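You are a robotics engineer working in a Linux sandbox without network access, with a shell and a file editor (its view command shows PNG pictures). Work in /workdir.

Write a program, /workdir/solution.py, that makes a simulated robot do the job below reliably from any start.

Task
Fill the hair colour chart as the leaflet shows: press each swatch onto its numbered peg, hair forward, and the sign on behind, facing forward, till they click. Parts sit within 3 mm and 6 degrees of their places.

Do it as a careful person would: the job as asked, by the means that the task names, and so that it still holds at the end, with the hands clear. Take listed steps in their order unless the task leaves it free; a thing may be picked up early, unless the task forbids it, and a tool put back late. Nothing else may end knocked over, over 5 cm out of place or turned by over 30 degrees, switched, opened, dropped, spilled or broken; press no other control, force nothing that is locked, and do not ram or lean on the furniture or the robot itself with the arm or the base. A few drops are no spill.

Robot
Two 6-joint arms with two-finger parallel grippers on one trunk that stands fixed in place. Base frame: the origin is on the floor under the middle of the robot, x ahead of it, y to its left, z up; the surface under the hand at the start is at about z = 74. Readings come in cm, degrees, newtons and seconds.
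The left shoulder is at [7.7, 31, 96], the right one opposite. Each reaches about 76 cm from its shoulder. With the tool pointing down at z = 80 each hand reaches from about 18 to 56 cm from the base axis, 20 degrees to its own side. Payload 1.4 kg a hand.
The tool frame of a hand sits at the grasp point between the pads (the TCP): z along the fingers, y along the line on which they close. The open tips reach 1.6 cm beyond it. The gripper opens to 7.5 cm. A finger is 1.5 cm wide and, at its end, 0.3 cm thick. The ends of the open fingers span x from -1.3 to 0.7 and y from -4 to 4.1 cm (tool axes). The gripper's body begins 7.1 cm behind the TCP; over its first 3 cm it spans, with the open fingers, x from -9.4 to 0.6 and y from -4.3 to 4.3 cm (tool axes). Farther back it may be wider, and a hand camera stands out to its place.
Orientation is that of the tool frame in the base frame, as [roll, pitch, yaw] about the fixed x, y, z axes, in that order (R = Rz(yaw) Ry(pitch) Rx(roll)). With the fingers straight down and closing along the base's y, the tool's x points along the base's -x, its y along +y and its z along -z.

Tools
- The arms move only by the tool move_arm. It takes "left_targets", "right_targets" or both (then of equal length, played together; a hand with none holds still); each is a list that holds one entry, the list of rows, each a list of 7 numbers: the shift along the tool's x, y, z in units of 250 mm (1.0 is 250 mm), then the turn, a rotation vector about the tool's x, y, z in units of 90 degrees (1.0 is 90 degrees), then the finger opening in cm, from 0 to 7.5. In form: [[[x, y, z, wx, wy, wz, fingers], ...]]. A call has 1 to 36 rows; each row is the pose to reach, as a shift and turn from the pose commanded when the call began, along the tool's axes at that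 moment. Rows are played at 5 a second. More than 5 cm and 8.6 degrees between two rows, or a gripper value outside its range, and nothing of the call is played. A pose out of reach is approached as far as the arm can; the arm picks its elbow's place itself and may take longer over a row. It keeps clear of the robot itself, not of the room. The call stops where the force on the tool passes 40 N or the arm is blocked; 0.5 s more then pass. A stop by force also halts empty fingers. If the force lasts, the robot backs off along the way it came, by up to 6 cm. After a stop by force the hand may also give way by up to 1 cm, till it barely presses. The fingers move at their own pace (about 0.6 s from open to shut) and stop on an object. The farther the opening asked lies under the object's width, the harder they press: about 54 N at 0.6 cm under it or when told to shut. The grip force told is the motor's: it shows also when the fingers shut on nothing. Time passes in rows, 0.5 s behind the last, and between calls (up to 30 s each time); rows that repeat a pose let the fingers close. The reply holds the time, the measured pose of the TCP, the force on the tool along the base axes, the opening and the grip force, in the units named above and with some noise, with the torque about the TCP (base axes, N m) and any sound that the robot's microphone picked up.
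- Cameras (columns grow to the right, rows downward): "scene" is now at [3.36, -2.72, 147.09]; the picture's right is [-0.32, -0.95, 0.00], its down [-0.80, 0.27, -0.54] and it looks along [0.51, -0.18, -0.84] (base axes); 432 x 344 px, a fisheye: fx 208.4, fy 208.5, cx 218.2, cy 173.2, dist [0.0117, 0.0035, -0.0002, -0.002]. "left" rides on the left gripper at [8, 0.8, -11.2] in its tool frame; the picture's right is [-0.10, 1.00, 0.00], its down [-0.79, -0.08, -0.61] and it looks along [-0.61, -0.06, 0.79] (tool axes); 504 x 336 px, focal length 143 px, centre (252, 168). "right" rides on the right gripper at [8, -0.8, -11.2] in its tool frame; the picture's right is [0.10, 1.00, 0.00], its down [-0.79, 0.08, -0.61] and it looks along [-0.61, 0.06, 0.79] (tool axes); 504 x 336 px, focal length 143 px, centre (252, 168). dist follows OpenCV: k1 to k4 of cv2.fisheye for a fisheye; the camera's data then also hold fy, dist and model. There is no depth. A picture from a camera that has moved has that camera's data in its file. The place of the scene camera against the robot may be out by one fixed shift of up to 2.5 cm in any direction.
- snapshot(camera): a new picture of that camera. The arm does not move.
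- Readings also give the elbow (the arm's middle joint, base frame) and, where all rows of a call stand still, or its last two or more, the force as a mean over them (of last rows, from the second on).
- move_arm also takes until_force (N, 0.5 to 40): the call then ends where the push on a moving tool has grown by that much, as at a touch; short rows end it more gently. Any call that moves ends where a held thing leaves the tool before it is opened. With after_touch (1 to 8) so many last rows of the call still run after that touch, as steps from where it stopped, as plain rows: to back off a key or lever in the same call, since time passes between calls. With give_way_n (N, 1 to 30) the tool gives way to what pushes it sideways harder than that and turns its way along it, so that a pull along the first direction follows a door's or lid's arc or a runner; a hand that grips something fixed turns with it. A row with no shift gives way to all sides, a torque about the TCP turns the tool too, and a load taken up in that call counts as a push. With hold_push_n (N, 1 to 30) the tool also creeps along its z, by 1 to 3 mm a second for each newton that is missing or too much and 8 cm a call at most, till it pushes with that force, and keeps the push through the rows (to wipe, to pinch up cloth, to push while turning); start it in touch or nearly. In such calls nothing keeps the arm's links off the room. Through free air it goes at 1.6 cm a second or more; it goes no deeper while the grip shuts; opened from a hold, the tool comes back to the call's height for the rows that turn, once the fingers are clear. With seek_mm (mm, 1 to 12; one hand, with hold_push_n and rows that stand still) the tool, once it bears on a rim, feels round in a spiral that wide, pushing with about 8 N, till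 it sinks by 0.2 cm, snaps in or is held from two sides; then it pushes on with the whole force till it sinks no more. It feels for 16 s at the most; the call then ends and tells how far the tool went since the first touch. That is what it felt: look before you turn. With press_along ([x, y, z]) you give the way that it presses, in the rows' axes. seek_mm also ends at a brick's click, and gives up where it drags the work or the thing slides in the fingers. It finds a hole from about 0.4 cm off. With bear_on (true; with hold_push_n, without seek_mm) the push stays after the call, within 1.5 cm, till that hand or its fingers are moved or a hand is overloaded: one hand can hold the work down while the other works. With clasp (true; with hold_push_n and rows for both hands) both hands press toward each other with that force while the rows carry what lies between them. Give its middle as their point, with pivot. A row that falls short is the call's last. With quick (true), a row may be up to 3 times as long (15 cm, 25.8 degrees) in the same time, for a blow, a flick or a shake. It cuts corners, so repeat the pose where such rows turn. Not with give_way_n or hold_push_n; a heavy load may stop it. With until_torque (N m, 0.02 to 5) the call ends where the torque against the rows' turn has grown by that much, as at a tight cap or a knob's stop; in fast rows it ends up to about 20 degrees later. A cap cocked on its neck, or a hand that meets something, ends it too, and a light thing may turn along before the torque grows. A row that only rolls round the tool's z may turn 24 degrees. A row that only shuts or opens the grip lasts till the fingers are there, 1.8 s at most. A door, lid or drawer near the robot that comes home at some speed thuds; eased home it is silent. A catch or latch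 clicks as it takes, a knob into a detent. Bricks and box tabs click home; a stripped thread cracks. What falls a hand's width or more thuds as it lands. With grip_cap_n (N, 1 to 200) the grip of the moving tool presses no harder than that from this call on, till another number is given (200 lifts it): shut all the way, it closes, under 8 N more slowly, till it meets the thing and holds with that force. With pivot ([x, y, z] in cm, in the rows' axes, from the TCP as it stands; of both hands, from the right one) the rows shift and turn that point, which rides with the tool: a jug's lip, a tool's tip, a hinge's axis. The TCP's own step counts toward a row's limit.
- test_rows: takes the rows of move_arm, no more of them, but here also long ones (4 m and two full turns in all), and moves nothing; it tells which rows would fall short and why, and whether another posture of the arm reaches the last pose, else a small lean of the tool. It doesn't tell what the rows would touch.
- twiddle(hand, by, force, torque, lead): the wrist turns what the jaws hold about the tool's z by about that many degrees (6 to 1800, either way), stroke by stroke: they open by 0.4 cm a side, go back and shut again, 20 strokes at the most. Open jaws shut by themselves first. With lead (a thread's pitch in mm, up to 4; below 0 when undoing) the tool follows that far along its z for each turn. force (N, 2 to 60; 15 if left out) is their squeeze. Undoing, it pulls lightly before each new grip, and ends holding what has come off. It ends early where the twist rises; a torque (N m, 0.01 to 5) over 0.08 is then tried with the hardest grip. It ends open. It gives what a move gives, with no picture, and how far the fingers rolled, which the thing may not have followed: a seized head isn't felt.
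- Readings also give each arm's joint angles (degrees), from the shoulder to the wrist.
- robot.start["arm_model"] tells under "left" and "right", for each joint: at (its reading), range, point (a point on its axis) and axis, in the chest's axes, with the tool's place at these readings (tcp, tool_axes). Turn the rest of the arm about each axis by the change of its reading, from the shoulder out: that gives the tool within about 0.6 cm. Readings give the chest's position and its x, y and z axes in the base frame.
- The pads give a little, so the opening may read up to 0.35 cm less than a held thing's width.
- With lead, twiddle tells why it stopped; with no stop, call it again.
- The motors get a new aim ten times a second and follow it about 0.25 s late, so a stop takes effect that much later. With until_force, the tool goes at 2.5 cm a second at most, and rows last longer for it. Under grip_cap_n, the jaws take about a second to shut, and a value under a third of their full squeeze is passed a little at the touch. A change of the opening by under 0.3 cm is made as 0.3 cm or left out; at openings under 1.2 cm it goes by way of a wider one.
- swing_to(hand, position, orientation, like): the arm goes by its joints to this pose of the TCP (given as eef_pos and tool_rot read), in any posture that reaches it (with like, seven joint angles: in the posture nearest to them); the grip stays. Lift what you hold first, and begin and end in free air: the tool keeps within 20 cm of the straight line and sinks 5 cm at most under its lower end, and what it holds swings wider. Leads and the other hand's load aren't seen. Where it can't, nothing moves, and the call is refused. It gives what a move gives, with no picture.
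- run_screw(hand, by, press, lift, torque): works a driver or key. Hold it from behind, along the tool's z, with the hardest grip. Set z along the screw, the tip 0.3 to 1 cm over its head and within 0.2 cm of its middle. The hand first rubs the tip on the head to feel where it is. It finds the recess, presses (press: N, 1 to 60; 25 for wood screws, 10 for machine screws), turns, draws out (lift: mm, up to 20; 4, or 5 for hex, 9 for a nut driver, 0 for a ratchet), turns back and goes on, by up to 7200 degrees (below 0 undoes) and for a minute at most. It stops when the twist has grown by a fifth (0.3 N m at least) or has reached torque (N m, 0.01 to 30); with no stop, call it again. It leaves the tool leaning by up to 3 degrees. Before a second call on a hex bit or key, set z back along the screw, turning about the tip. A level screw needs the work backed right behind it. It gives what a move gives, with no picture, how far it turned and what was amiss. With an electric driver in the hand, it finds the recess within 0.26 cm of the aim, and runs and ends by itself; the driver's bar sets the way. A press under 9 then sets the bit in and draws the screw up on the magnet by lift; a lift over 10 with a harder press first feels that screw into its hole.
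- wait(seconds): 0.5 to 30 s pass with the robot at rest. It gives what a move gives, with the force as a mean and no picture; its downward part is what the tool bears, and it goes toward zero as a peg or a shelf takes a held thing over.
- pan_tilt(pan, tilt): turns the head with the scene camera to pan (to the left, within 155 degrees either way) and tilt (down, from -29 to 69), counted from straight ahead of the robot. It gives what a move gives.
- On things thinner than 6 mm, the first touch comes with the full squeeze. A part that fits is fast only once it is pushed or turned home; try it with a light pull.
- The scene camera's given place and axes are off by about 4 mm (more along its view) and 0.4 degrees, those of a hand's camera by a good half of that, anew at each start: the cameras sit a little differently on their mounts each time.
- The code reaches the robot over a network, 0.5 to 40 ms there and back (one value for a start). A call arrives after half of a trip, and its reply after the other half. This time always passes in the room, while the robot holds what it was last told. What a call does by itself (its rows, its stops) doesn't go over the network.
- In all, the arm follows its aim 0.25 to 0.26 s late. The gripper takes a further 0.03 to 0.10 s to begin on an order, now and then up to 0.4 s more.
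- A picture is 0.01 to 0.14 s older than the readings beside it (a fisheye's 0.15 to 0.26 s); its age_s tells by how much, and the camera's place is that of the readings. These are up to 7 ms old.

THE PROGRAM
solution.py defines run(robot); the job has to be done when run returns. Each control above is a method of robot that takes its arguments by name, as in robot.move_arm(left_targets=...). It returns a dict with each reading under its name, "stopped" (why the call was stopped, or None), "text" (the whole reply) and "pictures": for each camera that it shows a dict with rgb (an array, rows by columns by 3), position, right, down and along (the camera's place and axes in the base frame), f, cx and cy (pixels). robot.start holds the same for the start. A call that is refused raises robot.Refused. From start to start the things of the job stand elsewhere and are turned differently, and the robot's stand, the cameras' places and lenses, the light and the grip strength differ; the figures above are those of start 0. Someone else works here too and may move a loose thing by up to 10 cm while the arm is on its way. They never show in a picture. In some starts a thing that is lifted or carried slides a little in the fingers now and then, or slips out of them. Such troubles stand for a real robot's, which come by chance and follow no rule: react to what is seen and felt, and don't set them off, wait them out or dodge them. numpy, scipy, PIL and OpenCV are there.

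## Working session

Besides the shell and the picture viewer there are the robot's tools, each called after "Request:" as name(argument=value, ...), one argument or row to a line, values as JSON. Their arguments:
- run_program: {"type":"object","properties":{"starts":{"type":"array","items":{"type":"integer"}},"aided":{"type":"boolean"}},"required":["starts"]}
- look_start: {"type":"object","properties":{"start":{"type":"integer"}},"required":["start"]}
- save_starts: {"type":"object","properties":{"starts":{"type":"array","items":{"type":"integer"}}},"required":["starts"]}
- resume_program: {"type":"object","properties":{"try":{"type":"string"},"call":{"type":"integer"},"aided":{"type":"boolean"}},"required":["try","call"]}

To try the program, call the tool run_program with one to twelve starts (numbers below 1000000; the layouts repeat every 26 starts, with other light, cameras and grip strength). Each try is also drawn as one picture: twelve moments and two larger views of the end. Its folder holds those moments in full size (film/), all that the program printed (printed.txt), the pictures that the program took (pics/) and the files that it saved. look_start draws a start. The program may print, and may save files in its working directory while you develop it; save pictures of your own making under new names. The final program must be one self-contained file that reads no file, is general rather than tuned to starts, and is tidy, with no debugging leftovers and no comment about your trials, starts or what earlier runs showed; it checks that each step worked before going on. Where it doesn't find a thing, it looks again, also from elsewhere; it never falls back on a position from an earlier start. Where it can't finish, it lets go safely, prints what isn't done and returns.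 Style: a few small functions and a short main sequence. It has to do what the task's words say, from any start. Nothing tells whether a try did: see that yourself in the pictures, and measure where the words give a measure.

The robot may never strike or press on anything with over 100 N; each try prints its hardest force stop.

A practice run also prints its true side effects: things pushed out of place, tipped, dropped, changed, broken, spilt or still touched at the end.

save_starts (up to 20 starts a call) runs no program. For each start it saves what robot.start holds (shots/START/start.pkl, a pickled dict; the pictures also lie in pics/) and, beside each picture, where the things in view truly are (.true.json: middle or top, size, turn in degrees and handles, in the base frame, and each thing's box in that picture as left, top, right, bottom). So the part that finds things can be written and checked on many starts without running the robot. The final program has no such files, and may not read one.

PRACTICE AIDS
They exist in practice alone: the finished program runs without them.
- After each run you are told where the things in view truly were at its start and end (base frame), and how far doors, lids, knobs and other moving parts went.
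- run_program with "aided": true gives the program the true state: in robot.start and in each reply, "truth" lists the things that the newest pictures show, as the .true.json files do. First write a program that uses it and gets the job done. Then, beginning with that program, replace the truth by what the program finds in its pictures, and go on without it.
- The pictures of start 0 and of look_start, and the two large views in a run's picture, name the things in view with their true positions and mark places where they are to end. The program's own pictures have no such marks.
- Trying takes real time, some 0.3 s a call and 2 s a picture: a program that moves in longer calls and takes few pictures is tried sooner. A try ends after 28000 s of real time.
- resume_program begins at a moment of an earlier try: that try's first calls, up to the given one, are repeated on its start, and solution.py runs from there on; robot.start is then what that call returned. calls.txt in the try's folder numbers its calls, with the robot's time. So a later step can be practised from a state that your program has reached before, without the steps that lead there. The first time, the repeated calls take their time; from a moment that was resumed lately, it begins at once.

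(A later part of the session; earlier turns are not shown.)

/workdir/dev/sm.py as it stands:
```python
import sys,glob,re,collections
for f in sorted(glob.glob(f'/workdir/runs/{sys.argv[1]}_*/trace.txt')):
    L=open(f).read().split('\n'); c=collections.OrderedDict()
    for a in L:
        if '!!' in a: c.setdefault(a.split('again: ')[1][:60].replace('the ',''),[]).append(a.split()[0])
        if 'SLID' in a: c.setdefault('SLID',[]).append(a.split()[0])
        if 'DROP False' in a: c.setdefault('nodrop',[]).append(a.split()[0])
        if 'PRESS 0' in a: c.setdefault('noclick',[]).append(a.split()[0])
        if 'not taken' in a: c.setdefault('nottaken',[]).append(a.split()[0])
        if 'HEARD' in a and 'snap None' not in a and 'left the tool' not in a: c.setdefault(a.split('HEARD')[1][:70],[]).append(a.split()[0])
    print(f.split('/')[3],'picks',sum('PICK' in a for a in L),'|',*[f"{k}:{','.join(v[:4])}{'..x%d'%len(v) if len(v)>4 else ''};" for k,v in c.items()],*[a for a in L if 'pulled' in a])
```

```bash
cd /workdir; ls dev; wc -l dev/p[1-8]_*.py
```

```text
G.json
base.py
clipfit.py
ed.py
ex1.py
ex2.py
ex3.py
ex4.py
ex5.py
ex6.py
ex7.py
ex8.py
ex9.py
exc.py
fingfit.py
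fitall.py
hook.py
kfit.py
kin.py
lay.py
lg.py
mk.sh
mont.py
p1_geometry.py
p2_vision.py
p3_arm.py
p4_survey.py
p5_table.py
p6_plan.py
p7_skills.py
p8_main.py
plot.py
reach.py
reach2.py
rect.py
sm.py
stiff.py
t1.py
t10.py
t2.py
t3.py
t4.py
t5.py
t6.py
t7.py
t8.py
t9.py
t_col.py
t_plan.py
t_sv.py
t_sw.py
views.pkl
vis0.py
vis1.py
vw.py
  168 dev/p1_geometry.py
  198 dev/p2_vision.py
  166 dev/p3_arm.py
  111 dev/p4_survey.py
  113 dev/p5_table.py
  140 dev/p6_plan.py
  318 dev/p7_skills.py
  106 dev/p8_main.py
 1320 total
```

```bash
cd /workdir/dev; python3 sm.py 020
```

```text
020_start0 picks 20 | platinum has been moved:296;  None stopped in row 2 (right hand): the arm was blocked (hand on some:691,709,731,778..x7; 78 BOARD pulled [0. 0.] 0 [-7. -3.] 677 BOARD pulled [-8.1 -3.7] -1 698 BOARD pulled [-7.5 -5.5] -1 719 BOARD pulled [-7.2 -5.7] 0 738 BOARD pulled [-6.9 -5.5] 1 765 BOARD pulled [-6.  -3.2] -2 785 BOARD pulled [-5.9 -3.2] -2 803 BOARD pulled [-5.7 -3.2] -1 823 BOARD pulled [-5.6 -3.1] -1
020_start1 picks 16 | 82 BOARD pulled [ 0. -0.] 0 [-7. -1.] 546 BOARD pulled [-7.3 -1.4] -2 569 BOARD pulled [-5.2 -1.3] 5
020_start2 picks 19 | slate grey has been moved:297; nodrop:468,475,482; fingers missed sign:567; 80 BOARD pulled [-0.  0.] 0 [-6.  2.] 633 BOARD pulled [-6.4  2.3] 1 654 BOARD pulled [-4.5  2.3] -6
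020_start3 picks 24 | right arm was stopped: stopped in row 22 (right hand): t:146; noclick:186,199,212,225; nodrop:255,296,303,309..x8; SLID:375;  None stopped in row 2 (left hand): the arm was blocked (hand on somet:864,913; 79 BOARD pulled [0. 0.] 0 [-7.  3.] 849 BOARD pulled [-7.7  3.6] 2 872 BOARD pulled [-6.1  3.4] -1 899 BOARD pulled [-3.5  3. ] 4
020_start6 picks 19 | nottaken:113,132; fingers missed black:122; nodrop:157,163,173,181..x7; 81 BOARD pulled [-0. -0.] 0 [-4.  1.] 640 BOARD pulled [-4.7  1.4] 1
020_start8 picks 18 | 7.51 is not a number from 0 to 7.5:0; copper has been moved:183; nodrop:395,401,407; 85 BOARD pulled [-0. -0.] 0 [-7. -2.] 600 BOARD pulled [-8.3 -2.6] -1 621 BOARD pulled [-6.2 -2.6] 6 645 BOARD pulled [-3.3 -2.4] -4
```

```bash
cd /workdir/dev; cat p1_geometry.py p2_vision.py
```

```text
"""Fill the hair colour chart: twelve swatches and the sign are pressed onto their pegs.

The head camera maps the table. Each arm calibrates itself on the board, and its hand camera
guides every grasp and insertion. Units are cm and degrees; poses are 4 x 4 matrices.
"""
import contextlib
import copy
import itertools
from collections import namedtuple

import cv2
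import numpy as np
from scipy.optimize import least_squares, linear_sum_assignment
from scipy.spatial.transform import Rotation

# ---------------------------------------------------------------- the things of the job

TABLE_Z = 74.0
BOARD_SIZE = (31.0, 23.0, 1.4)      # frame: middle of the top, x to the right, y to the back
BOARD_Z = TABLE_Z + BOARD_SIZE[2]
PEG_SIZE = (1.36, 0.58, 0.64)
PEG_TOP = 0.8                       # a part that misses its peg rests at this height
CLIP_SIZE = (2.6, 1.8, 1.8)         # frame: middle of the underside, hair along -y
HAIR_END = -6.5
SIGN_FOOT = (17.0, 2.2, 1.8)        # frame: middle of the underside, lettering towards -y
SIGN_PANEL = (16.9, 0.5, 5.0)
SIGN_HEIGHT = SIGN_FOOT[2] + SIGN_PANEL[2]

# In the leaflet's order: the back row from the left, then the front row.
SWATCHES = ("black", "chestnut", "copper", "golden", "platinum", "slate grey",
            "cherry red", "rose pink", "violet", "ink blue", "teal", "moss green")
HAIR_SWEEP = dict(zip(SWATCHES, (0.15, -0.06, 0.06, -0.11, 0.1, -0.33, 0.05, 0.03, -0.09, -0.14, 0.03, -0.1)))   # x per length
SIGN = "sign"
PLACES = {name: ((i % 6 - 2.5) * 4.9, 5.8 if i < 6 else -3.6, 0.0) for i, name in enumerate(SWATCHES)}
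PLACES[SIGN] = (0.0, 9.9, 0.0)
SIGN_PEGS = ((-5.0, 9.9, 0.0), (5.0, 9.9, 0.0))
DOT_OFFSET, DOT_RADIUS = -5.0, 0.9


class Setback(Exception):
    """A step did not work; the caller looks again and retries."""


# ---------------------------------------------------------------- poses

def pose(turn=(0, 0, 0), shift=(0, 0, 0)):
    """Pose(s) from rotation vector(s) and shift(s)."""
    turn, shift = np.broadcast_arrays(np.asarray(turn, float), np.asarray(shift, float))
    T = np.zeros(turn.shape[:-1] + (4, 4))
    T[..., :3, :3] = Rotation.from_rotvec(np.radians(turn.reshape(-1, 3))).as_matrix().reshape(T[..., :3, :3].shape)
    T[..., :3, 3], T[..., 3, 3] = shift, 1
    return T


def at(x=0.0, y=0.0, z=0.0, yaw=0.0):
    x, y, z, yaw = np.broadcast_arrays(x, y, z, yaw)
    return pose(np.stack([0 * yaw, 0 * yaw, yaw], -1), np.stack([x, y, z], -1))


def from_vector(v):
    return pose(v[..., :3], v[..., 3:])


def to_vector(T):
    return np.r_[np.degrees(Rotation.from_matrix(T[:3, :3]).as_rotvec()), T[:3, 3]]


def inv(T):
    return np.linalg.inv(T)


def carry(T, points):
    """Points mapped by a pose, or by each of a stack of poses."""
    moved = np.asarray(points, float) @ np.swapaxes(T[..., :3, :3], -1, -2)
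    return moved + (T[..., None, :3, 3] if T.ndim > 2 else T[:3, 3])


def yaw_of(T):
    return np.degrees(np.arctan2(T[1, 0], T[0, 0]))


def levelled(T, z):
    return at(T[0, 3], T[1, 3], z, yaw_of(T))


def around(T, shift, turn, steps):
    """Poses on a grid round T, shifted and turned on the table."""
    moves = grid(span(shift, shift / steps), span(shift, shift / steps), span(turn, turn / steps))
    return at(*(T[:3, 3] + moves * (1, 1, 0)).T, moves[:, 2]) @ at(*-T[:3, 3]) @ T


def gap(A, B):
    """Distance and angle between two poses."""
    v = to_vector(inv(A) @ B)
    return np.linalg.norm(v[3:]), np.linalg.norm(v[:3])


def grid(*axes):
    return np.array(list(itertools.product(*axes)), float)


def span(half, step):
    return np.arange(-round(half / step), round(half / step) + 1) * step


# ---------------------------------------------------------------- the arm's kinematics

SIDES = {"left": 1, "right": -1}
JOINT_AXES = (2, 1, 1, 1, 0, 2)
LINKS = np.array([[2, 0, 0], [0, 0, 26.4], [-6, 0, 24.5], [0, 0, 7.4], [0, 0, 0], [4.39, 0, 16.62]])
LINK_LOADS = ((1, 1.5, (0, 0, 13)), (2, 1.0, (-4, 0, 12)), (3, 0.9, (0, 0, 7)), (5, 0.75, (1.5, 0, 6)))
JOINT_LOW = np.array([-100, -25, 27, -84, -80, -113])
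JOINT_HIGH = np.array([100, 105, 160, 85, 80, 113])
EASY_LOW = JOINT_LOW + (0, 0, 12, 0, 0, 0)      # with a straighter elbow the hand is not where it reads


def link_frames(q):
    """Frames of the six links and of the tool, seen from the arm's base."""
    frames, T = [], np.eye(4)
    for angle, axis, link in zip(q, JOINT_AXES, LINKS):
        T = T @ pose(np.eye(3)[axis] * angle)
        frames.append(T)
        T = T @ pose(shift=link)
    return frames + [T]


def forward(q):
    return link_frames(q)[-1]


def inverse(T):
    """Joint angles for tool pose(s) seen from the arm's base; out of reach, the elbow passes its limit."""
    R = T[..., :3, :3]
    wrist = T[..., :3, 3] - R @ LINKS[5]
    swing = np.arctan2(wrist[..., 1], wrist[..., 0])
    c, s = np.cos(swing)[..., None], np.sin(swing)[..., None]
    out, side, up = c * R[..., 0, :] + s * R[..., 1, :], c * R[..., 1, :] - s * R[..., 0, :], R[..., 2, :]
    pitch = np.arctan2(out[..., 2], up[..., 2]) % (2 * np.pi)
    r = np.hypot(wrist[..., 0], wrist[..., 1]) - LINKS[0, 0] - LINKS[3, 2] * np.sin(pitch)
    h = wrist[..., 2] - LINKS[3, 2] * np.cos(pitch)
    a, b = np.linalg.norm(LINKS[1:3], axis=1)
    crook = np.arctan2(-LINKS[2, 0], LINKS[2, 2])
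    elbow = crook + np.arccos(np.clip((r * r + h * h - a * a - b * b) / (2 * a * b), -1, 1))
    bend = np.maximum(elbow, np.radians(JOINT_LOW[2] - 1)) - crook
    shoulder = np.arctan2(r, h) - np.arctan2(b * np.sin(bend), a + b * np.cos(bend))
    lean, roll = np.arcsin(np.clip(-side[..., 2], -1, 1)), np.arctan2(side[..., 0], side[..., 1])
    return np.degrees(np.stack([swing, shoulder, elbow, pitch - shoulder - bend - crook, lean, roll], -1))


def joint_margin(q, low=EASY_LOW):
    return np.minimum(q - low, JOINT_HIGH - q).min(-1)


def jacobian(q):
    """Tool shift per degree of each joint."""
    frames = link_frames(q)
    return np.radians([np.cross(T[:3, axis], frames[-1][:3, 3] - T[:3, 3])
                       for T, axis in zip(frames, JOINT_AXES)]).T


def weight_torques(q):
    """Torques (N m) that the arm's own weight puts on its joints."""
    frames = link_frames(q)
    weights = [(link, carry(frames[link], point), mass) for link, mass, point in LINK_LOADS]
    return np.array([sum(mass * np.cross(point - T[:3, 3], [0, 0, -0.098]) @ T[:3, axis]
                         for link, point, mass in weights if link >= joint)
                     for joint, (T, axis) in enumerate(zip(frames, JOINT_AXES))])


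# ---------------------------------------------------------------- fitting edge models to hand camera pictures
# An edge sample is a row: point (3), direction (3), polarity. Outlines run anticlockwise as the
# camera sees them; polarity is 1 where the outside is brighter, -1 where darker, 0 where unknown.

Fit = namedtuple("Fit", "pose share count")


def line(a, b, count, polarity):
    a, b = np.asarray(a, float), np.asarray(b, float)
    points = a + (np.arange(count)[:, None] + 0.5) / count * (b - a)
    return np.c_[points, np.tile((b - a) / np.linalg.norm(b - a), (count, 1)), np.full(count, polarity)]


def box_edges(foot, size, eye, polarity, pitch=0.3, inset=0.2, face=None):
    """Silhouette of a box standing on `foot`, or the outline of its one face (axis, sign)."""
    half, unit = np.array(size) / 2, np.eye(3)
    centre = foot + unit[2] * half[2]
    faces = [(axis, sign) for axis in range(3) for sign in (-1, 1)]
    seen = [face] if face else [(a, s) for a, s in faces if s * (eye[a] - centre[a]) > half[a]]
    edges = []
    for (a, s), (b, t) in itertools.product(seen, faces):
        if a != b and (b, t) not in seen:
            middle = centre + unit[a] * s * half[a] + unit[b] * t * half[b]
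            length = max(half[3 - a - b] - inset, 0.05)
            along = np.cross(unit[a] * s, unit[b] * t) * length
            edges.append(line(middle - along, middle + along, int(np.ceil(2 * length / pitch)), polarity))
    return np.vstack(edges)


def board_edges(eye, filled=()):
    """The board's white top, the fields, dots and pegs that no part covers, and the sides of seated clips."""
    edges = [box_edges((0, 0, 0), (30.85, 22.9, 0), eye, -1, 0.8, 0.5, (2, 1))]
    if SIGN not in filled:
        edges += [box_edges(peg, PEG_SIZE, eye, 1) for peg in SIGN_PEGS]
    c, s = np.cos(np.arange(12) * np.pi / 6), np.sin(np.arange(12) * np.pi / 6)
    for name in SWATCHES:
        x, y, _ = place = PLACES[name]
        if name not in filled:
            edges.append(box_edges(place, PEG_SIZE, eye, 1))
            edges.append(box_edges((x, y - 2.8, 0), (4.05, 8.45, 0), eye, 1, 1.5, 0.6, (2, 1)))
            if name != "platinum":
                edges.append(np.c_[x + DOT_RADIUS * c, y + DOT_OFFSET + DOT_RADIUS * s, 0 * c, -s, c, 0 * c, 1 + 0 * c])
        elif (distance := np.linalg.norm(eye - place)) < 24:
            sides = [box_edges(place, CLIP_SIZE, eye, 1, 0.5, 0.3, (axis, sign))
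                     for axis, sign in ((0, -1), (0, 1), (1, 1)) if sign * (eye - place)[axis] > 0.35 * distance]
            edges += [side[side[:, 5] == 0] for side in sides]
    return unhidden(np.vstack(edges), eye, [PLACES[name][:2] for name in filled if name != SIGN])


def unhidden(edges, eye, swatches):
    """The edge samples that no seated swatch hides from the eye."""
    for height, front in ((0.5, -6.4), (1.0, -5.8), (1.5, -4.5), (1.75, -0.9)):
        rise = (height - edges[:, 2:3]) / (eye[2] - edges[:, 2:3])
        x, y = ((edges[:, :2] + rise * (eye[:2] - edges[:, :2]))[:, None] - np.reshape(swatches, (-1, 2))).T
        edges = edges[(rise[:, 0] < 0) | ~((np.abs(x) < 1.35) & (y > front) & (y < 0.95)).any(0)]
    return edges


def part_edges(name, eye):
    """A part's clear edges: the white top, and the outline of the sign's dark foot and face."""
    if name != SIGN:
        return box_edges((0, 0, 0), CLIP_SIZE, eye, -1, 0.25, 0.2, (2, 1))
    panel = (0, 0, SIGN_FOOT[2]), SIGN_PANEL, eye
    foot = box_edges((0, 0, 0), SIGN_FOOT, eye, 1, 0.4)
    sight = foot[:, :3] - eye
    crossing = eye + sight * (-eye[1] / sight[:, 1:2])
    behind_panel = (foot[:, 1] * eye[1] < 0) & (np.abs(crossing[:, 0]) < SIGN_FOOT[0] / 2 + 0.3) & (crossing[:, 2] < SIGN_HEIGHT + 0.5)
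    face = box_edges(*panel, 1, 0.5, 0.3, (1, -1))
    return np.vstack([foot[~behind_panel], box_edges(*panel, -1, 0.5, 0.2, (2, 1)), face[(face[:, 3] == 0) & (eye[1] < -3)]])


def finger_edges(opening):
    edges = []
    for side in (1, -1):
        for ends in (((-0.98, 0, 1.0), (-2.77, 0, -1.5)), ((0.6, 0.55, -0.2), (0.6, 0.3, 1.2)),
                     ((0.6, 1.7, -3.5), (0.6, 0.85, -1.5))):
            a, b = (np.add(ends, (0, opening / 2, 0)) * (1, side, 1))[::side]
            edges.append(line(a, b, 10, 1))
    return np.vstack(edges)


def corners(foot, size):
    return foot + grid((-0.5, 0.5), (-0.5, 0.5), (0, 1)) * size


def gripper_hulls(opening):
    """Convex pieces of the gripper as its camera sees them, in the tool frame."""
    finger = np.array([(0.6, 0, 1.7), (0.6, 0.3, 1.7), (-0.6, 0, 1.7), (-4.3, 0, -3.5), (0.6, 0, -6),
                       (0.6, 2.9, -5.8), (0.6, 2.4, -4.6), (-4.3, 2.9, -7)]) + (0, opening / 2, 0)
    return [finger, finger * (1, -1, 1), corners((-4.4, 0, -14), (10, 9.5, 8.4))]


def part_hulls(name, T):
    if name == SIGN:
        hulls = [corners((0, 0, 0), SIGN_FOOT), corners((0, 0, SIGN_FOOT[2]), SIGN_PANEL)]
    else:
        hulls = [corners((0, 0, 0), CLIP_SIZE), hair_hull(name)]
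    return [carry(T, hull) for hull in hulls]


def hair_hull(name):
    return np.array([(side * half + HAIR_SWEEP[name] * (-y - 0.9), y, z) for side in (-1, 1) for half, y, top in
                     ((0.8, -0.9, 1.3), (1.3, -3.0, 1.6), (1.3, -4.8, 1.5), (0.7, HAIR_END, 1.0)) for z in (0.2, top)])


def sample(image, pixels):
    flat = pixels.reshape(-1, pixels.shape[-2], 2).astype(np.float32)
    values = cv2.remap(image, flat[..., 0], flat[..., 1], cv2.INTER_LINEAR, borderMode=cv2.BORDER_REPLICATE)
    return values.reshape(pixels.shape[:-1] + image.shape[2:])


class View:
    """A pinhole picture, with the camera's pose and a mask of what is in the way."""

    def __init__(self, picture, camera):
        self.camera, self.f = camera, picture["f"]
        self.centre = np.array([picture["cx"], picture["cy"]]) - 0.5
        self.rgb = cv2.GaussianBlur(np.asarray(picture["rgb"], np.float32), (0, 0), 0.6)
        self.grey = self.rgb @ np.float32([0.5, 0.35, 0.15])
        self.hidden = np.zeros(self.grey.shape, np.uint8)

    def project(self, T, points):
        p = carry(inv(self.camera) @ T, points)
        return p[..., :2] / np.maximum(p[..., 2:], 0.5) * self.f + self.centre

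    def eye(self, T):
        return (inv(T) @ self.camera)[:3, 3]

    def covered(self, hulls, rim=1):
        """Mask of what these convex hulls (world points) cover."""
        mask = np.zeros_like(self.hidden)
        for hull in hulls:
            if carry(inv(self.camera), hull)[:, 2].max() > 1:
                outline = cv2.convexHull(np.round(self.project(np.eye(4), hull)).astype(np.int32))
                cv2.fillConvexPoly(mask, outline, 1)
                cv2.polylines(mask, [outline], True, 1, rim)
        return mask

    def without(self, hulls):
        """A copy in which these hulls are masked too."""
        view = copy.copy(self)
        view.hidden = self.hidden | self.covered(hulls, 3)
        return view

    def shows(self, pixels):
        size = np.array(self.grey.shape[::-1])
        index = np.clip(np.round(pixels), 0, size - 1).astype(int)
        return ((pixels > 4) & (pixels < size - 5)).all(-1) & (self.hidden[index[..., 1], index[..., 0]] == 0)

    def outline(self, T, edges):
        """Pixels and outward normals of edge samples."""
        pixels = self.project(T, edges[:, :3])
        along = self.project(T, edges[:, :3] + 0.01 * edges[:, 3:6]) - pixels
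        return pixels, along[..., ::-1] * (-1, 1) / (np.linalg.norm(along, axis=-1, keepdims=True) + 1e-9)

    def find_edges(self, pixels, normals, polarity, reach):
        """Offset along each normal to the clearest edge within reach, and its contrast."""
        offsets = np.arange(-reach - 1, reach + 1.01, 0.5)
        rays = pixels[:, None] + offsets[:, None] * normals[:, None]
        profile = np.mean([sample(self.grey, rays + k * (normals[:, None, ::-1] * (1, -1))) for k in (-0.7, 0, 0.7)], 0)
        slope = profile[:, 2:] - profile[:, :-2]
        slope = np.where(polarity[:, None] == 0, np.abs(slope), slope * polarity[:, None])
        a, b, c, offsets = slope[:, :-2], slope[:, 1:-1], slope[:, 2:], offsets[2:-2]
        peaks = b * (b >= a) * (b >= c)
        best = np.arange(len(b)), np.argmax(peaks * np.exp(-0.5 * (offsets / reach) ** 2), 1)
        vertex = (a - c)[best] / np.minimum((a - 2 * b + c)[best], -1e-6) / 4
        return offsets[best[1]] + np.clip(vertex, -0.5, 0.5), peaks[best]

    def edge_scores(self, poses, edges, blur):
        """How well the edges lie on the picture's contrasts, for each pose."""
        grey = cv2.GaussianBlur(np.log(self.grey + 15), (0, 0), blur)
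        slopes = np.dstack(np.gradient(grey)[::-1]) * blur
        scores = []
        for chunk in np.array_split(poses, 1 + len(poses) * len(edges) // 200000):
            pixels, normals = self.outline(chunk, edges)
            slope = (sample(slopes, pixels) * normals).sum(-1) * edges[:, 6]
            scores.append((np.clip(slope, -0.06, 0.06) * self.shows(pixels)).mean(-1))
        return np.concatenate(scores)

    def fit(self, expected, edges, spread, start=None, reaches=(3, 2, 1.5, 1.5)):
        """The pose that lays the edges on the picture; `spread` is how far it may be from `expected`."""
        v = np.zeros(6) if start is None else to_vector(inv(expected) @ start)
        prior = np.diag(1 / np.square(spread))
        for reach in reaches:
            pixels, normals = self.outline(expected @ from_vector(v), edges)
            offset, contrast = self.find_edges(pixels, normals, edges[:, 6], reach)
            shown, found = self.shows(pixels), pixels + offset[:, None] * normals
            trust = shown * np.clip((contrast - 1.5) / 5, 0, 1)
            for _ in range(3):
                trials = expected @ from_vector(v + np.vstack([np.zeros(6), 1e-3 * np.eye(6)]))
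                misses = ((self.project(trials, edges[:, :3]) - found) * normals).sum(-1)
                J, miss = (misses[1:] - misses[0]) / 1e-3, misses[0]
                weight = trust / (1 + (3 * miss / reach) ** 2) / 0.4 ** 2
                v = v - np.linalg.solve((J * weight) @ J.T + prior, (J * weight) @ miss + prior @ v)
        count = int(((trust > 0.2) & (np.abs(miss) < 0.8)).sum())
        return Fit(expected @ from_vector(v), count / max(shown.sum(), 1), count)
```

```bash
cd /workdir/dev; cat p3_arm.py p4_survey.py
```

```text
# ---------------------------------------------------------------- one arm

STIFFNESS = np.array([1.2, 1.2, 1.2, 0.17, 0.17, 0.17])        # N m per degree
FRICTION = np.array([0.21, 0.8, 0.48, 0.39, 0.3, 0.3])         # degrees by which a joint trails its aim
MOUNT_SPREAD = (0.15, 0.15, 0.15, 0.2, 0.2, 0.3)
# Calibration: base pose (6), joint zeros (6), sag of three joints per N m, play of the base joint.
ERROR_SPREAD = np.array([0.15, 0.15, 0.05, 2.5, 2.5, 0.4, 1, 0.7, 0.7, 3, 3, 3, 0.06, 0.06, 0.15, 0.1])
ERROR_MEAN = np.array([0] * 12 + [0.07, 0.05, 0.05, 0.22])


def yielding(q):
    """Degrees by which each joint's aim must lead it, per newton that the tool is to exert."""
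    return np.degrees(jacobian(q).T) / 100 / STIFFNESS[:, None]


def camera_pose(picture):
    axes = np.array([picture["right"], picture["down"], picture["along"]], float).T
    return pose(np.degrees(Rotation.from_matrix(axes).as_rotvec()), picture["position"])


class Arm:
    """Moves by joint angles, making up for the joints' friction and for what the readings miss."""

    def __init__(self, robot, side):
        self.robot, self.side = robot, side
        self.home = at(6, 30 * SIDES[side], 96)
        self.error = ERROR_MEAN.astype(float)
        self.q, self.lag, self.clicks = None, 0.0, 0
        self.load, self.held = None, None       # the part held, and its pose in the tool frame
        self.as_taken, self.trusted, self.slides, self.parked = None, False, 0, False
        self.read(robot.start)
        self.aim, self.grip = self.q, self.opening
        self.mount = inv(self.home @ forward(self.q)) @ camera_pose(robot.start["pictures"][side])

    def read(self, reply):
        a, sign = np.array(reply[self.side + "_joint angles"]), SIDES[self.side]
        q = np.array([-sign * a[0], a[1], a[3], a[4], -sign * (a[5] - 90), -sign * a[6]])
        miss = reply[self.side + "_eef_pos"] - (self.home @ forward(q))[:3, 3]
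        q = q + np.linalg.pinv(jacobian(q), 0.05) @ miss
        if self.q is not None:
            self.lag = np.clip(self.lag - (q[0] - self.q[0]) / max(self.error[15], 0.05), -1, 1)
        self.q, self.opening, self.reply = q, reply[self.side + "_width"], reply
        self.clicks += sum(str(reply.get("heard")).count(sound) for sound in ("snap", "click"))

    def flex(self, q, error):
        """True joint angles less the read ones, without the base joint's play."""
        return error[6:12] + np.r_[0, error[12:15] * weight_torques(q)[1:4], 0, 0]

    def true_pose(self, q, lag=0.0, error=None):
        error = self.error if error is None else error
        angles = q + self.flex(q, error) + np.eye(6)[0] * lag * error[15]
        return self.home @ from_vector(error[:6]) @ forward(angles)

    @property
    def tool(self):
        return self.true_pose(self.q, self.lag)

    def joints_for(self, T):
        """Joint readings at which the tool is truly at T (one pose or a stack)."""
        q = inverse(inv(self.home @ from_vector(self.error[:6])) @ T)
        return q - self.flex(q if q.ndim == 1 else np.array([0, 50, 60, 60, 0, 0]), self.error)

    def play(self, aims, grip=None):
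        """Send joint aims to the motors, as rows no longer than the robot takes."""
        self.grip, self.parked = self.grip if grip is None else float(np.clip(grip, 0, 7.5)), False
        path = [self.aim]
        for aim in np.clip(aims, JOINT_LOW - 1, JOINT_HIGH + 1):
            distance, angle = gap(forward(path[-1]), forward(aim))
            count = 1 + int(max(distance / 3.5, angle / 6, np.abs(aim - path[-1]).max() / 6))
            path += list(np.linspace(path[-1], aim, count + 1)[1:])
        for first in range(1, len(path), 36):
            chunk = path[first:first + 36]
            steps = [to_vector(inv(forward(self.aim)) @ forward(aim)) for aim in chunk]
            rows = [[*map(float, v[3:] / 25), *map(float, v[:3] / 90), self.grip] for v in steps]
            self.read(self.robot.move_arm(**{self.side + "_targets": [rows]}))
            self.aim = self.q if self.reply["stopped"] else chunk[-1]
            if self.reply["stopped"]:
                raise Setback(f"the {self.side} arm was stopped: {self.reply['stopped']}")

    def drag(self, step):
        """How far the aim must lead the joints to move them by this step."""
        friction = FRICTION * (1 + 0.06 * np.eye(6)[1] * (weight_torques(self.q)[1] - 10))
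        return friction * np.clip(step / 0.08, -1, 1)

    def glide(self, path, grip=None, hold=1, lead=0.0):
        """Move through joint positions; with a lead, the motors bear on whatever is in touch."""
        if joint_margin(path[-1], JOINT_LOW) < -2.5:
            raise Setback(f"the {self.side} arm cannot reach that far")
        aims = [q + lead + self.drag(q - previous) for q, previous in zip(path, [self.q, *path])]
        self.play(aims + aims[-1:] * hold, grip)

    def joints_to(self, T):
        """Like joints_for, but taking up the base joint's play from where it is now."""
        q = self.joints_for(T)
        step = q[0] - (self.q[0] + self.lag * self.error[15])
        q[0] = self.q[0] if abs(step) < 0.05 else q[0] + np.sign(step) * self.error[15]
        return q

    def within_reach(self, T):
        """T, drawn towards the arm's base as far as the elbow needs."""
        inward = (self.home - T)[:2, 3] / np.linalg.norm((self.home - T)[:2, 3])
        poses = at(*np.outer(inward, np.arange(0, 12, 0.2))) @ T
        return poses[np.argmax(self.joints_for(poses)[:, 2] > EASY_LOW[2] + 3)]

    def straight(self, T, grip=None, lead=0.0):
        """Move the tool along a straight line."""
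        start = self.tool
        v = to_vector(inv(start) @ T)
        count = 1 + int(max(np.linalg.norm(v[3:]) / 1.5, np.linalg.norm(v[:3]) / 4.5))
        self.glide([self.joints_to(start @ from_vector(v * k / count)) for k in range(1, count + 1)], grip, 0, lead)

    def rise(self, height):
        self.straight(self.within_reach(at(z=height) @ self.tool))

    def settle(self, T, tolerance, tries=4):
        """Close in on T, urging on the joints that stick; returns the distance left."""
        lead = np.zeros(6)
        for attempt in range(tries):
            distance, angle = gap(self.tool, T)
            if distance < tolerance and angle < 1:
                break
            if attempt == 2 and distance > 0.4:
                self.rest()
            step = self.joints_to(T) - self.q
            self.straight(T, lead=lead)
            left = self.joints_to(T) - self.q
            lead = np.where(left * step > 0, lead + np.clip(0.7 * left, -0.5, 0.5), 0)
        return gap(self.tool, T)[0]

    def set_grip(self, opening):
        self.play([self.q] * 4, opening)

    def rest(self):
        """Tell the robot the present pose outright, so that rows count from a known aim."""
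        T = self.home @ forward(self.q)
        angles = Rotation.from_matrix(T[:3, :3]).as_euler("xyz", degrees=True)
        self.aim = self.q
        self.read(self.robot.swing_to(hand=self.side, position=T[:3, 3].tolist(), orientation=angles.tolist(),
                                      like=self.reply[self.side + "_joint angles"]))

    def look(self, masked=True):
        self.play([self.q])
        if self.q[2] < EASY_LOW[2] + 6:      # the camera of a stretched arm is slow to come to rest
            self.read(self.robot.wait(seconds=2))
        view = View(self.robot.snapshot(camera=self.side)["pictures"][self.side], self.tool @ self.mount)
        return view.without([carry(self.tool, hull) for hull in gripper_hulls(self.opening)] if masked else [])

    def find_fingers(self):
        """Correct the camera's mount by where it sees the fingers."""
        fit = self.look(masked=False).fit(self.tool, finger_edges(self.opening), MOUNT_SPREAD, reaches=(6, 4, 3, 2, 1.5))
        if fit.share > 0.75:
            self.mount = inv(fit.pose) @ self.tool @ self.mount
        return fit.share > 0.75

    def calibrate(self, sightings):
        """Fit the arm's errors to (joints, play, true tool pose) triples; returns each one's misfit."""
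        def misfits(error):
            return np.array([to_vector(inv(self.true_pose(q, lag, error)) @ T) for q, lag, T in sightings])

        def residuals(error):
            return np.r_[(misfits(error) / (0.15, 0.15, 0.15, 0.07, 0.07, 0.07)).ravel(), (error - ERROR_MEAN) / ERROR_SPREAD]

        self.error = least_squares(residuals, self.error, loss="soft_l1", f_scale=1.5, max_nfev=20).x
        return np.linalg.norm(misfits(self.error)[:, 3:], axis=1)



# ---------------------------------------------------------------- finding things by their colours

TABLE_COLOUR, WHITE, CLIP_COLOUR = (105, 125, 140), (184, 189, 185), (150, 156, 155)
SIGN_DARK, SIGN_FACE = (26, 29, 34), (58, 50, 57)
HAIR_COLOURS = dict(zip(SWATCHES, (
    (38, 42, 45), (64, 50, 44), (122, 69, 48), (130, 105, 54), (155, 155, 132), (90, 98, 104),
    (104, 38, 43), (152, 92, 115), (68, 50, 98), (42, 58, 113), (36, 100, 102), (58, 95, 48))))
CELL = 0.25
MAP_POINTS = np.dstack(np.meshgrid(np.arange(95, 15, -CELL), np.arange(62, -62, -CELL), indexing="ij"))


def map_cells(points):
    """Column and row of points on the map of the table."""
    return (MAP_POINTS[0, 0] - points[..., :2])[..., ::-1] / CELL


def shade(rgb):
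    """Colour coordinates in which light and shadow count less than hue."""
    return np.log(np.asarray(rgb, np.float32) + 15) @ np.float32([[0.7, -0.4, 0.15], [-0.7, -0.4, 0.15], [0, 0.8, 0.15]])


def unlike(a, b):
    """From 0 for equal shades to 1 for quite different ones."""
    d = np.square(a - b).sum(-1)
    return d / (d + 0.15 ** 2)


def from_above(picture, drop):
    """The head camera's fisheye picture, redrawn as a pinhole view straight down."""
    lens = at(z=-drop) @ camera_pose(picture)
    x, y, z = lens[:3, 3]
    ahead, left = np.moveaxis(MAP_POINTS, -1, 0)
    rays = carry(inv(lens), np.dstack([ahead, left, 0 * left + TABLE_Z]))
    off_axis = np.linalg.norm(rays[..., :2], axis=-1, keepdims=True)
    angle = np.arctan2(off_axis, rays[..., 2:])
    angle = angle * np.polyval([*picture["dist"][::-1], 1], angle ** 2)
    pixels = rays[..., :2] / off_axis * angle * (picture["f"], picture["fy"]) + (picture["cx"] - 0.5, picture["cy"] - 0.5)
    column, row = map_cells(np.array([x, y])) + 0.5
    redrawn = {"rgb": sample(np.asarray(picture["rgb"], np.float32), pixels), "f": (z - TABLE_Z) / CELL, "cx": column, "cy": row}
    return View(redrawn, at(x, y, z, -90) @ pose((180, 0, 0)))


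def even_shades(view):
    """The view's shades with the camera's tint and the fall of light taken out by the table's colour."""
    shades, table = shade(view.rgb), shade(TABLE_COLOUR)
    u, v = np.meshgrid(*(np.linspace(-1, 1, n, dtype=np.float32) for n in view.grey.shape[::-1]))
    terms = np.dstack([u ** 0, u, v, u * u, u * v, v * v])
    some, seen = terms[::6, ::6][view.hidden[::6, ::6] == 0], shades[::6, ::6][view.hidden[::6, ::6] == 0] - table
    trust = np.exp(-np.square(seen / 0.2).sum(-1))
    for stiffness, width in ((1e4, 0.1), (1e4, 0.06), (3, 0.05), (0.3, 0.04), (0.3, 0.04)):
        weighted = some.T * trust
        drift = np.linalg.solve(weighted @ some + np.diag([1e-3] + [stiffness] * 5), weighted @ seen)
        trust = np.exp(-np.square((seen - some @ drift) / width).sum(-1))
    return shades - terms @ drift.astype(np.float32)


def box_patches(foot, size, colours, pitch):
    """Rows of point (3), normal times area (3) and shade (3); colours go -x, +x, -y, +y, -z, +z."""
    counts = np.maximum(np.round(np.divide(size, pitch)), 1)
    rows = []
    for (axis, sign), colour in zip(itertools.product(range(3), (-1, 1)), colours):
        points = grid(*([sign / 2] if a == axis else (np.arange(n) + 0.5) / n - 0.5 for a, n in enumerate(counts)))
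        normal = np.eye(3)[axis] * sign * np.prod(size) / size[axis] / len(points)
        rows += [[*((point + (0, 0, 0.5)) * size + foot), *normal, *shade(colour)] for point in points]
    return np.array(rows)


def patches(name):
    if name == SIGN:
        return np.vstack([box_patches((0, 0, 0), SIGN_FOOT, [SIGN_DARK] * 6, 2),
                          box_patches((0, 0, SIGN_FOOT[2]), SIGN_PANEL, [WHITE, WHITE, SIGN_FACE] + [WHITE] * 3, 2)])
    hair = [[x * width + HAIR_SWEEP[name] * (-y - 0.9), y, 1.1, 0, 0, 0.8, *shade(HAIR_COLOURS[name])] for x in (-1, 1)
            for y, width in ((-1.8, 0.3), (-2.6, 0.45), (-3.4, 0.6), (-4.2, 0.6), (-5, 0.5), (-5.7, 0.3))]
    return np.vstack([box_patches((0, 0, 0), CLIP_SIZE, [CLIP_COLOUR] * 6, (0.9, 0.9, 1.8)), hair])


class Colours:
    """A view's colours, set against the bare table and board."""

    def __init__(self, view, board):
        self.view, shades = view, even_shades(view)
        on_board = view.covered([carry(board, corners((0, 0, 0), (*BOARD_SIZE[:2], 0)))])[..., None] > 0
        self.oddness = unlike(shades, np.where(on_board, shade(WHITE), shade(TABLE_COLOUR)))
        self.layers = np.dstack([shades, self.oddness])

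    def likeness(self, name, poses):
        """How much better the part at each pose explains the picture than its absence does (at best 1)."""
        model, scores = patches(name), []
        for chunk in np.array_split(poses, 1 + len(poses) * len(model) // 200000):
            rays = carry(inv(chunk), [self.view.camera[:3, 3]]) - model[:, :3]
            area = np.maximum((rays * model[:, 3:6]).sum(-1), 0) / np.linalg.norm(rays, axis=-1)
            pixels = self.view.project(chunk, model[:, :3])
            seen = sample(self.layers, pixels)
            gain = (seen[..., 3] - unlike(seen[..., :3], model[:, 6:])) * self.view.shows(pixels)
            scores.append((gain * area).sum(-1) / area.sum(-1))
        return np.concatenate(scores)

    def refine(self, name, T, searches):
        """The likeliest pose near T and its likeness; each search is a shift, a turn and a number of steps."""
        for search in searches:
            poses = around(T, *search)
            scores = self.likeness(name, poses)
            T = poses[np.argmax(scores)]
        return T, scores.max()

    def hair_name(self, name, T):
        """The swatch whose colour is nearest to that of the hair lying as this one would at T."""
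        seen = np.median(sample(self.layers, self.view.project(T, patches(name)[-12:, :3]))[:, :3], axis=0)
        return min(SWATCHES, key=lambda other: unlike(seen, shade(HAIR_COLOURS[other])))
```

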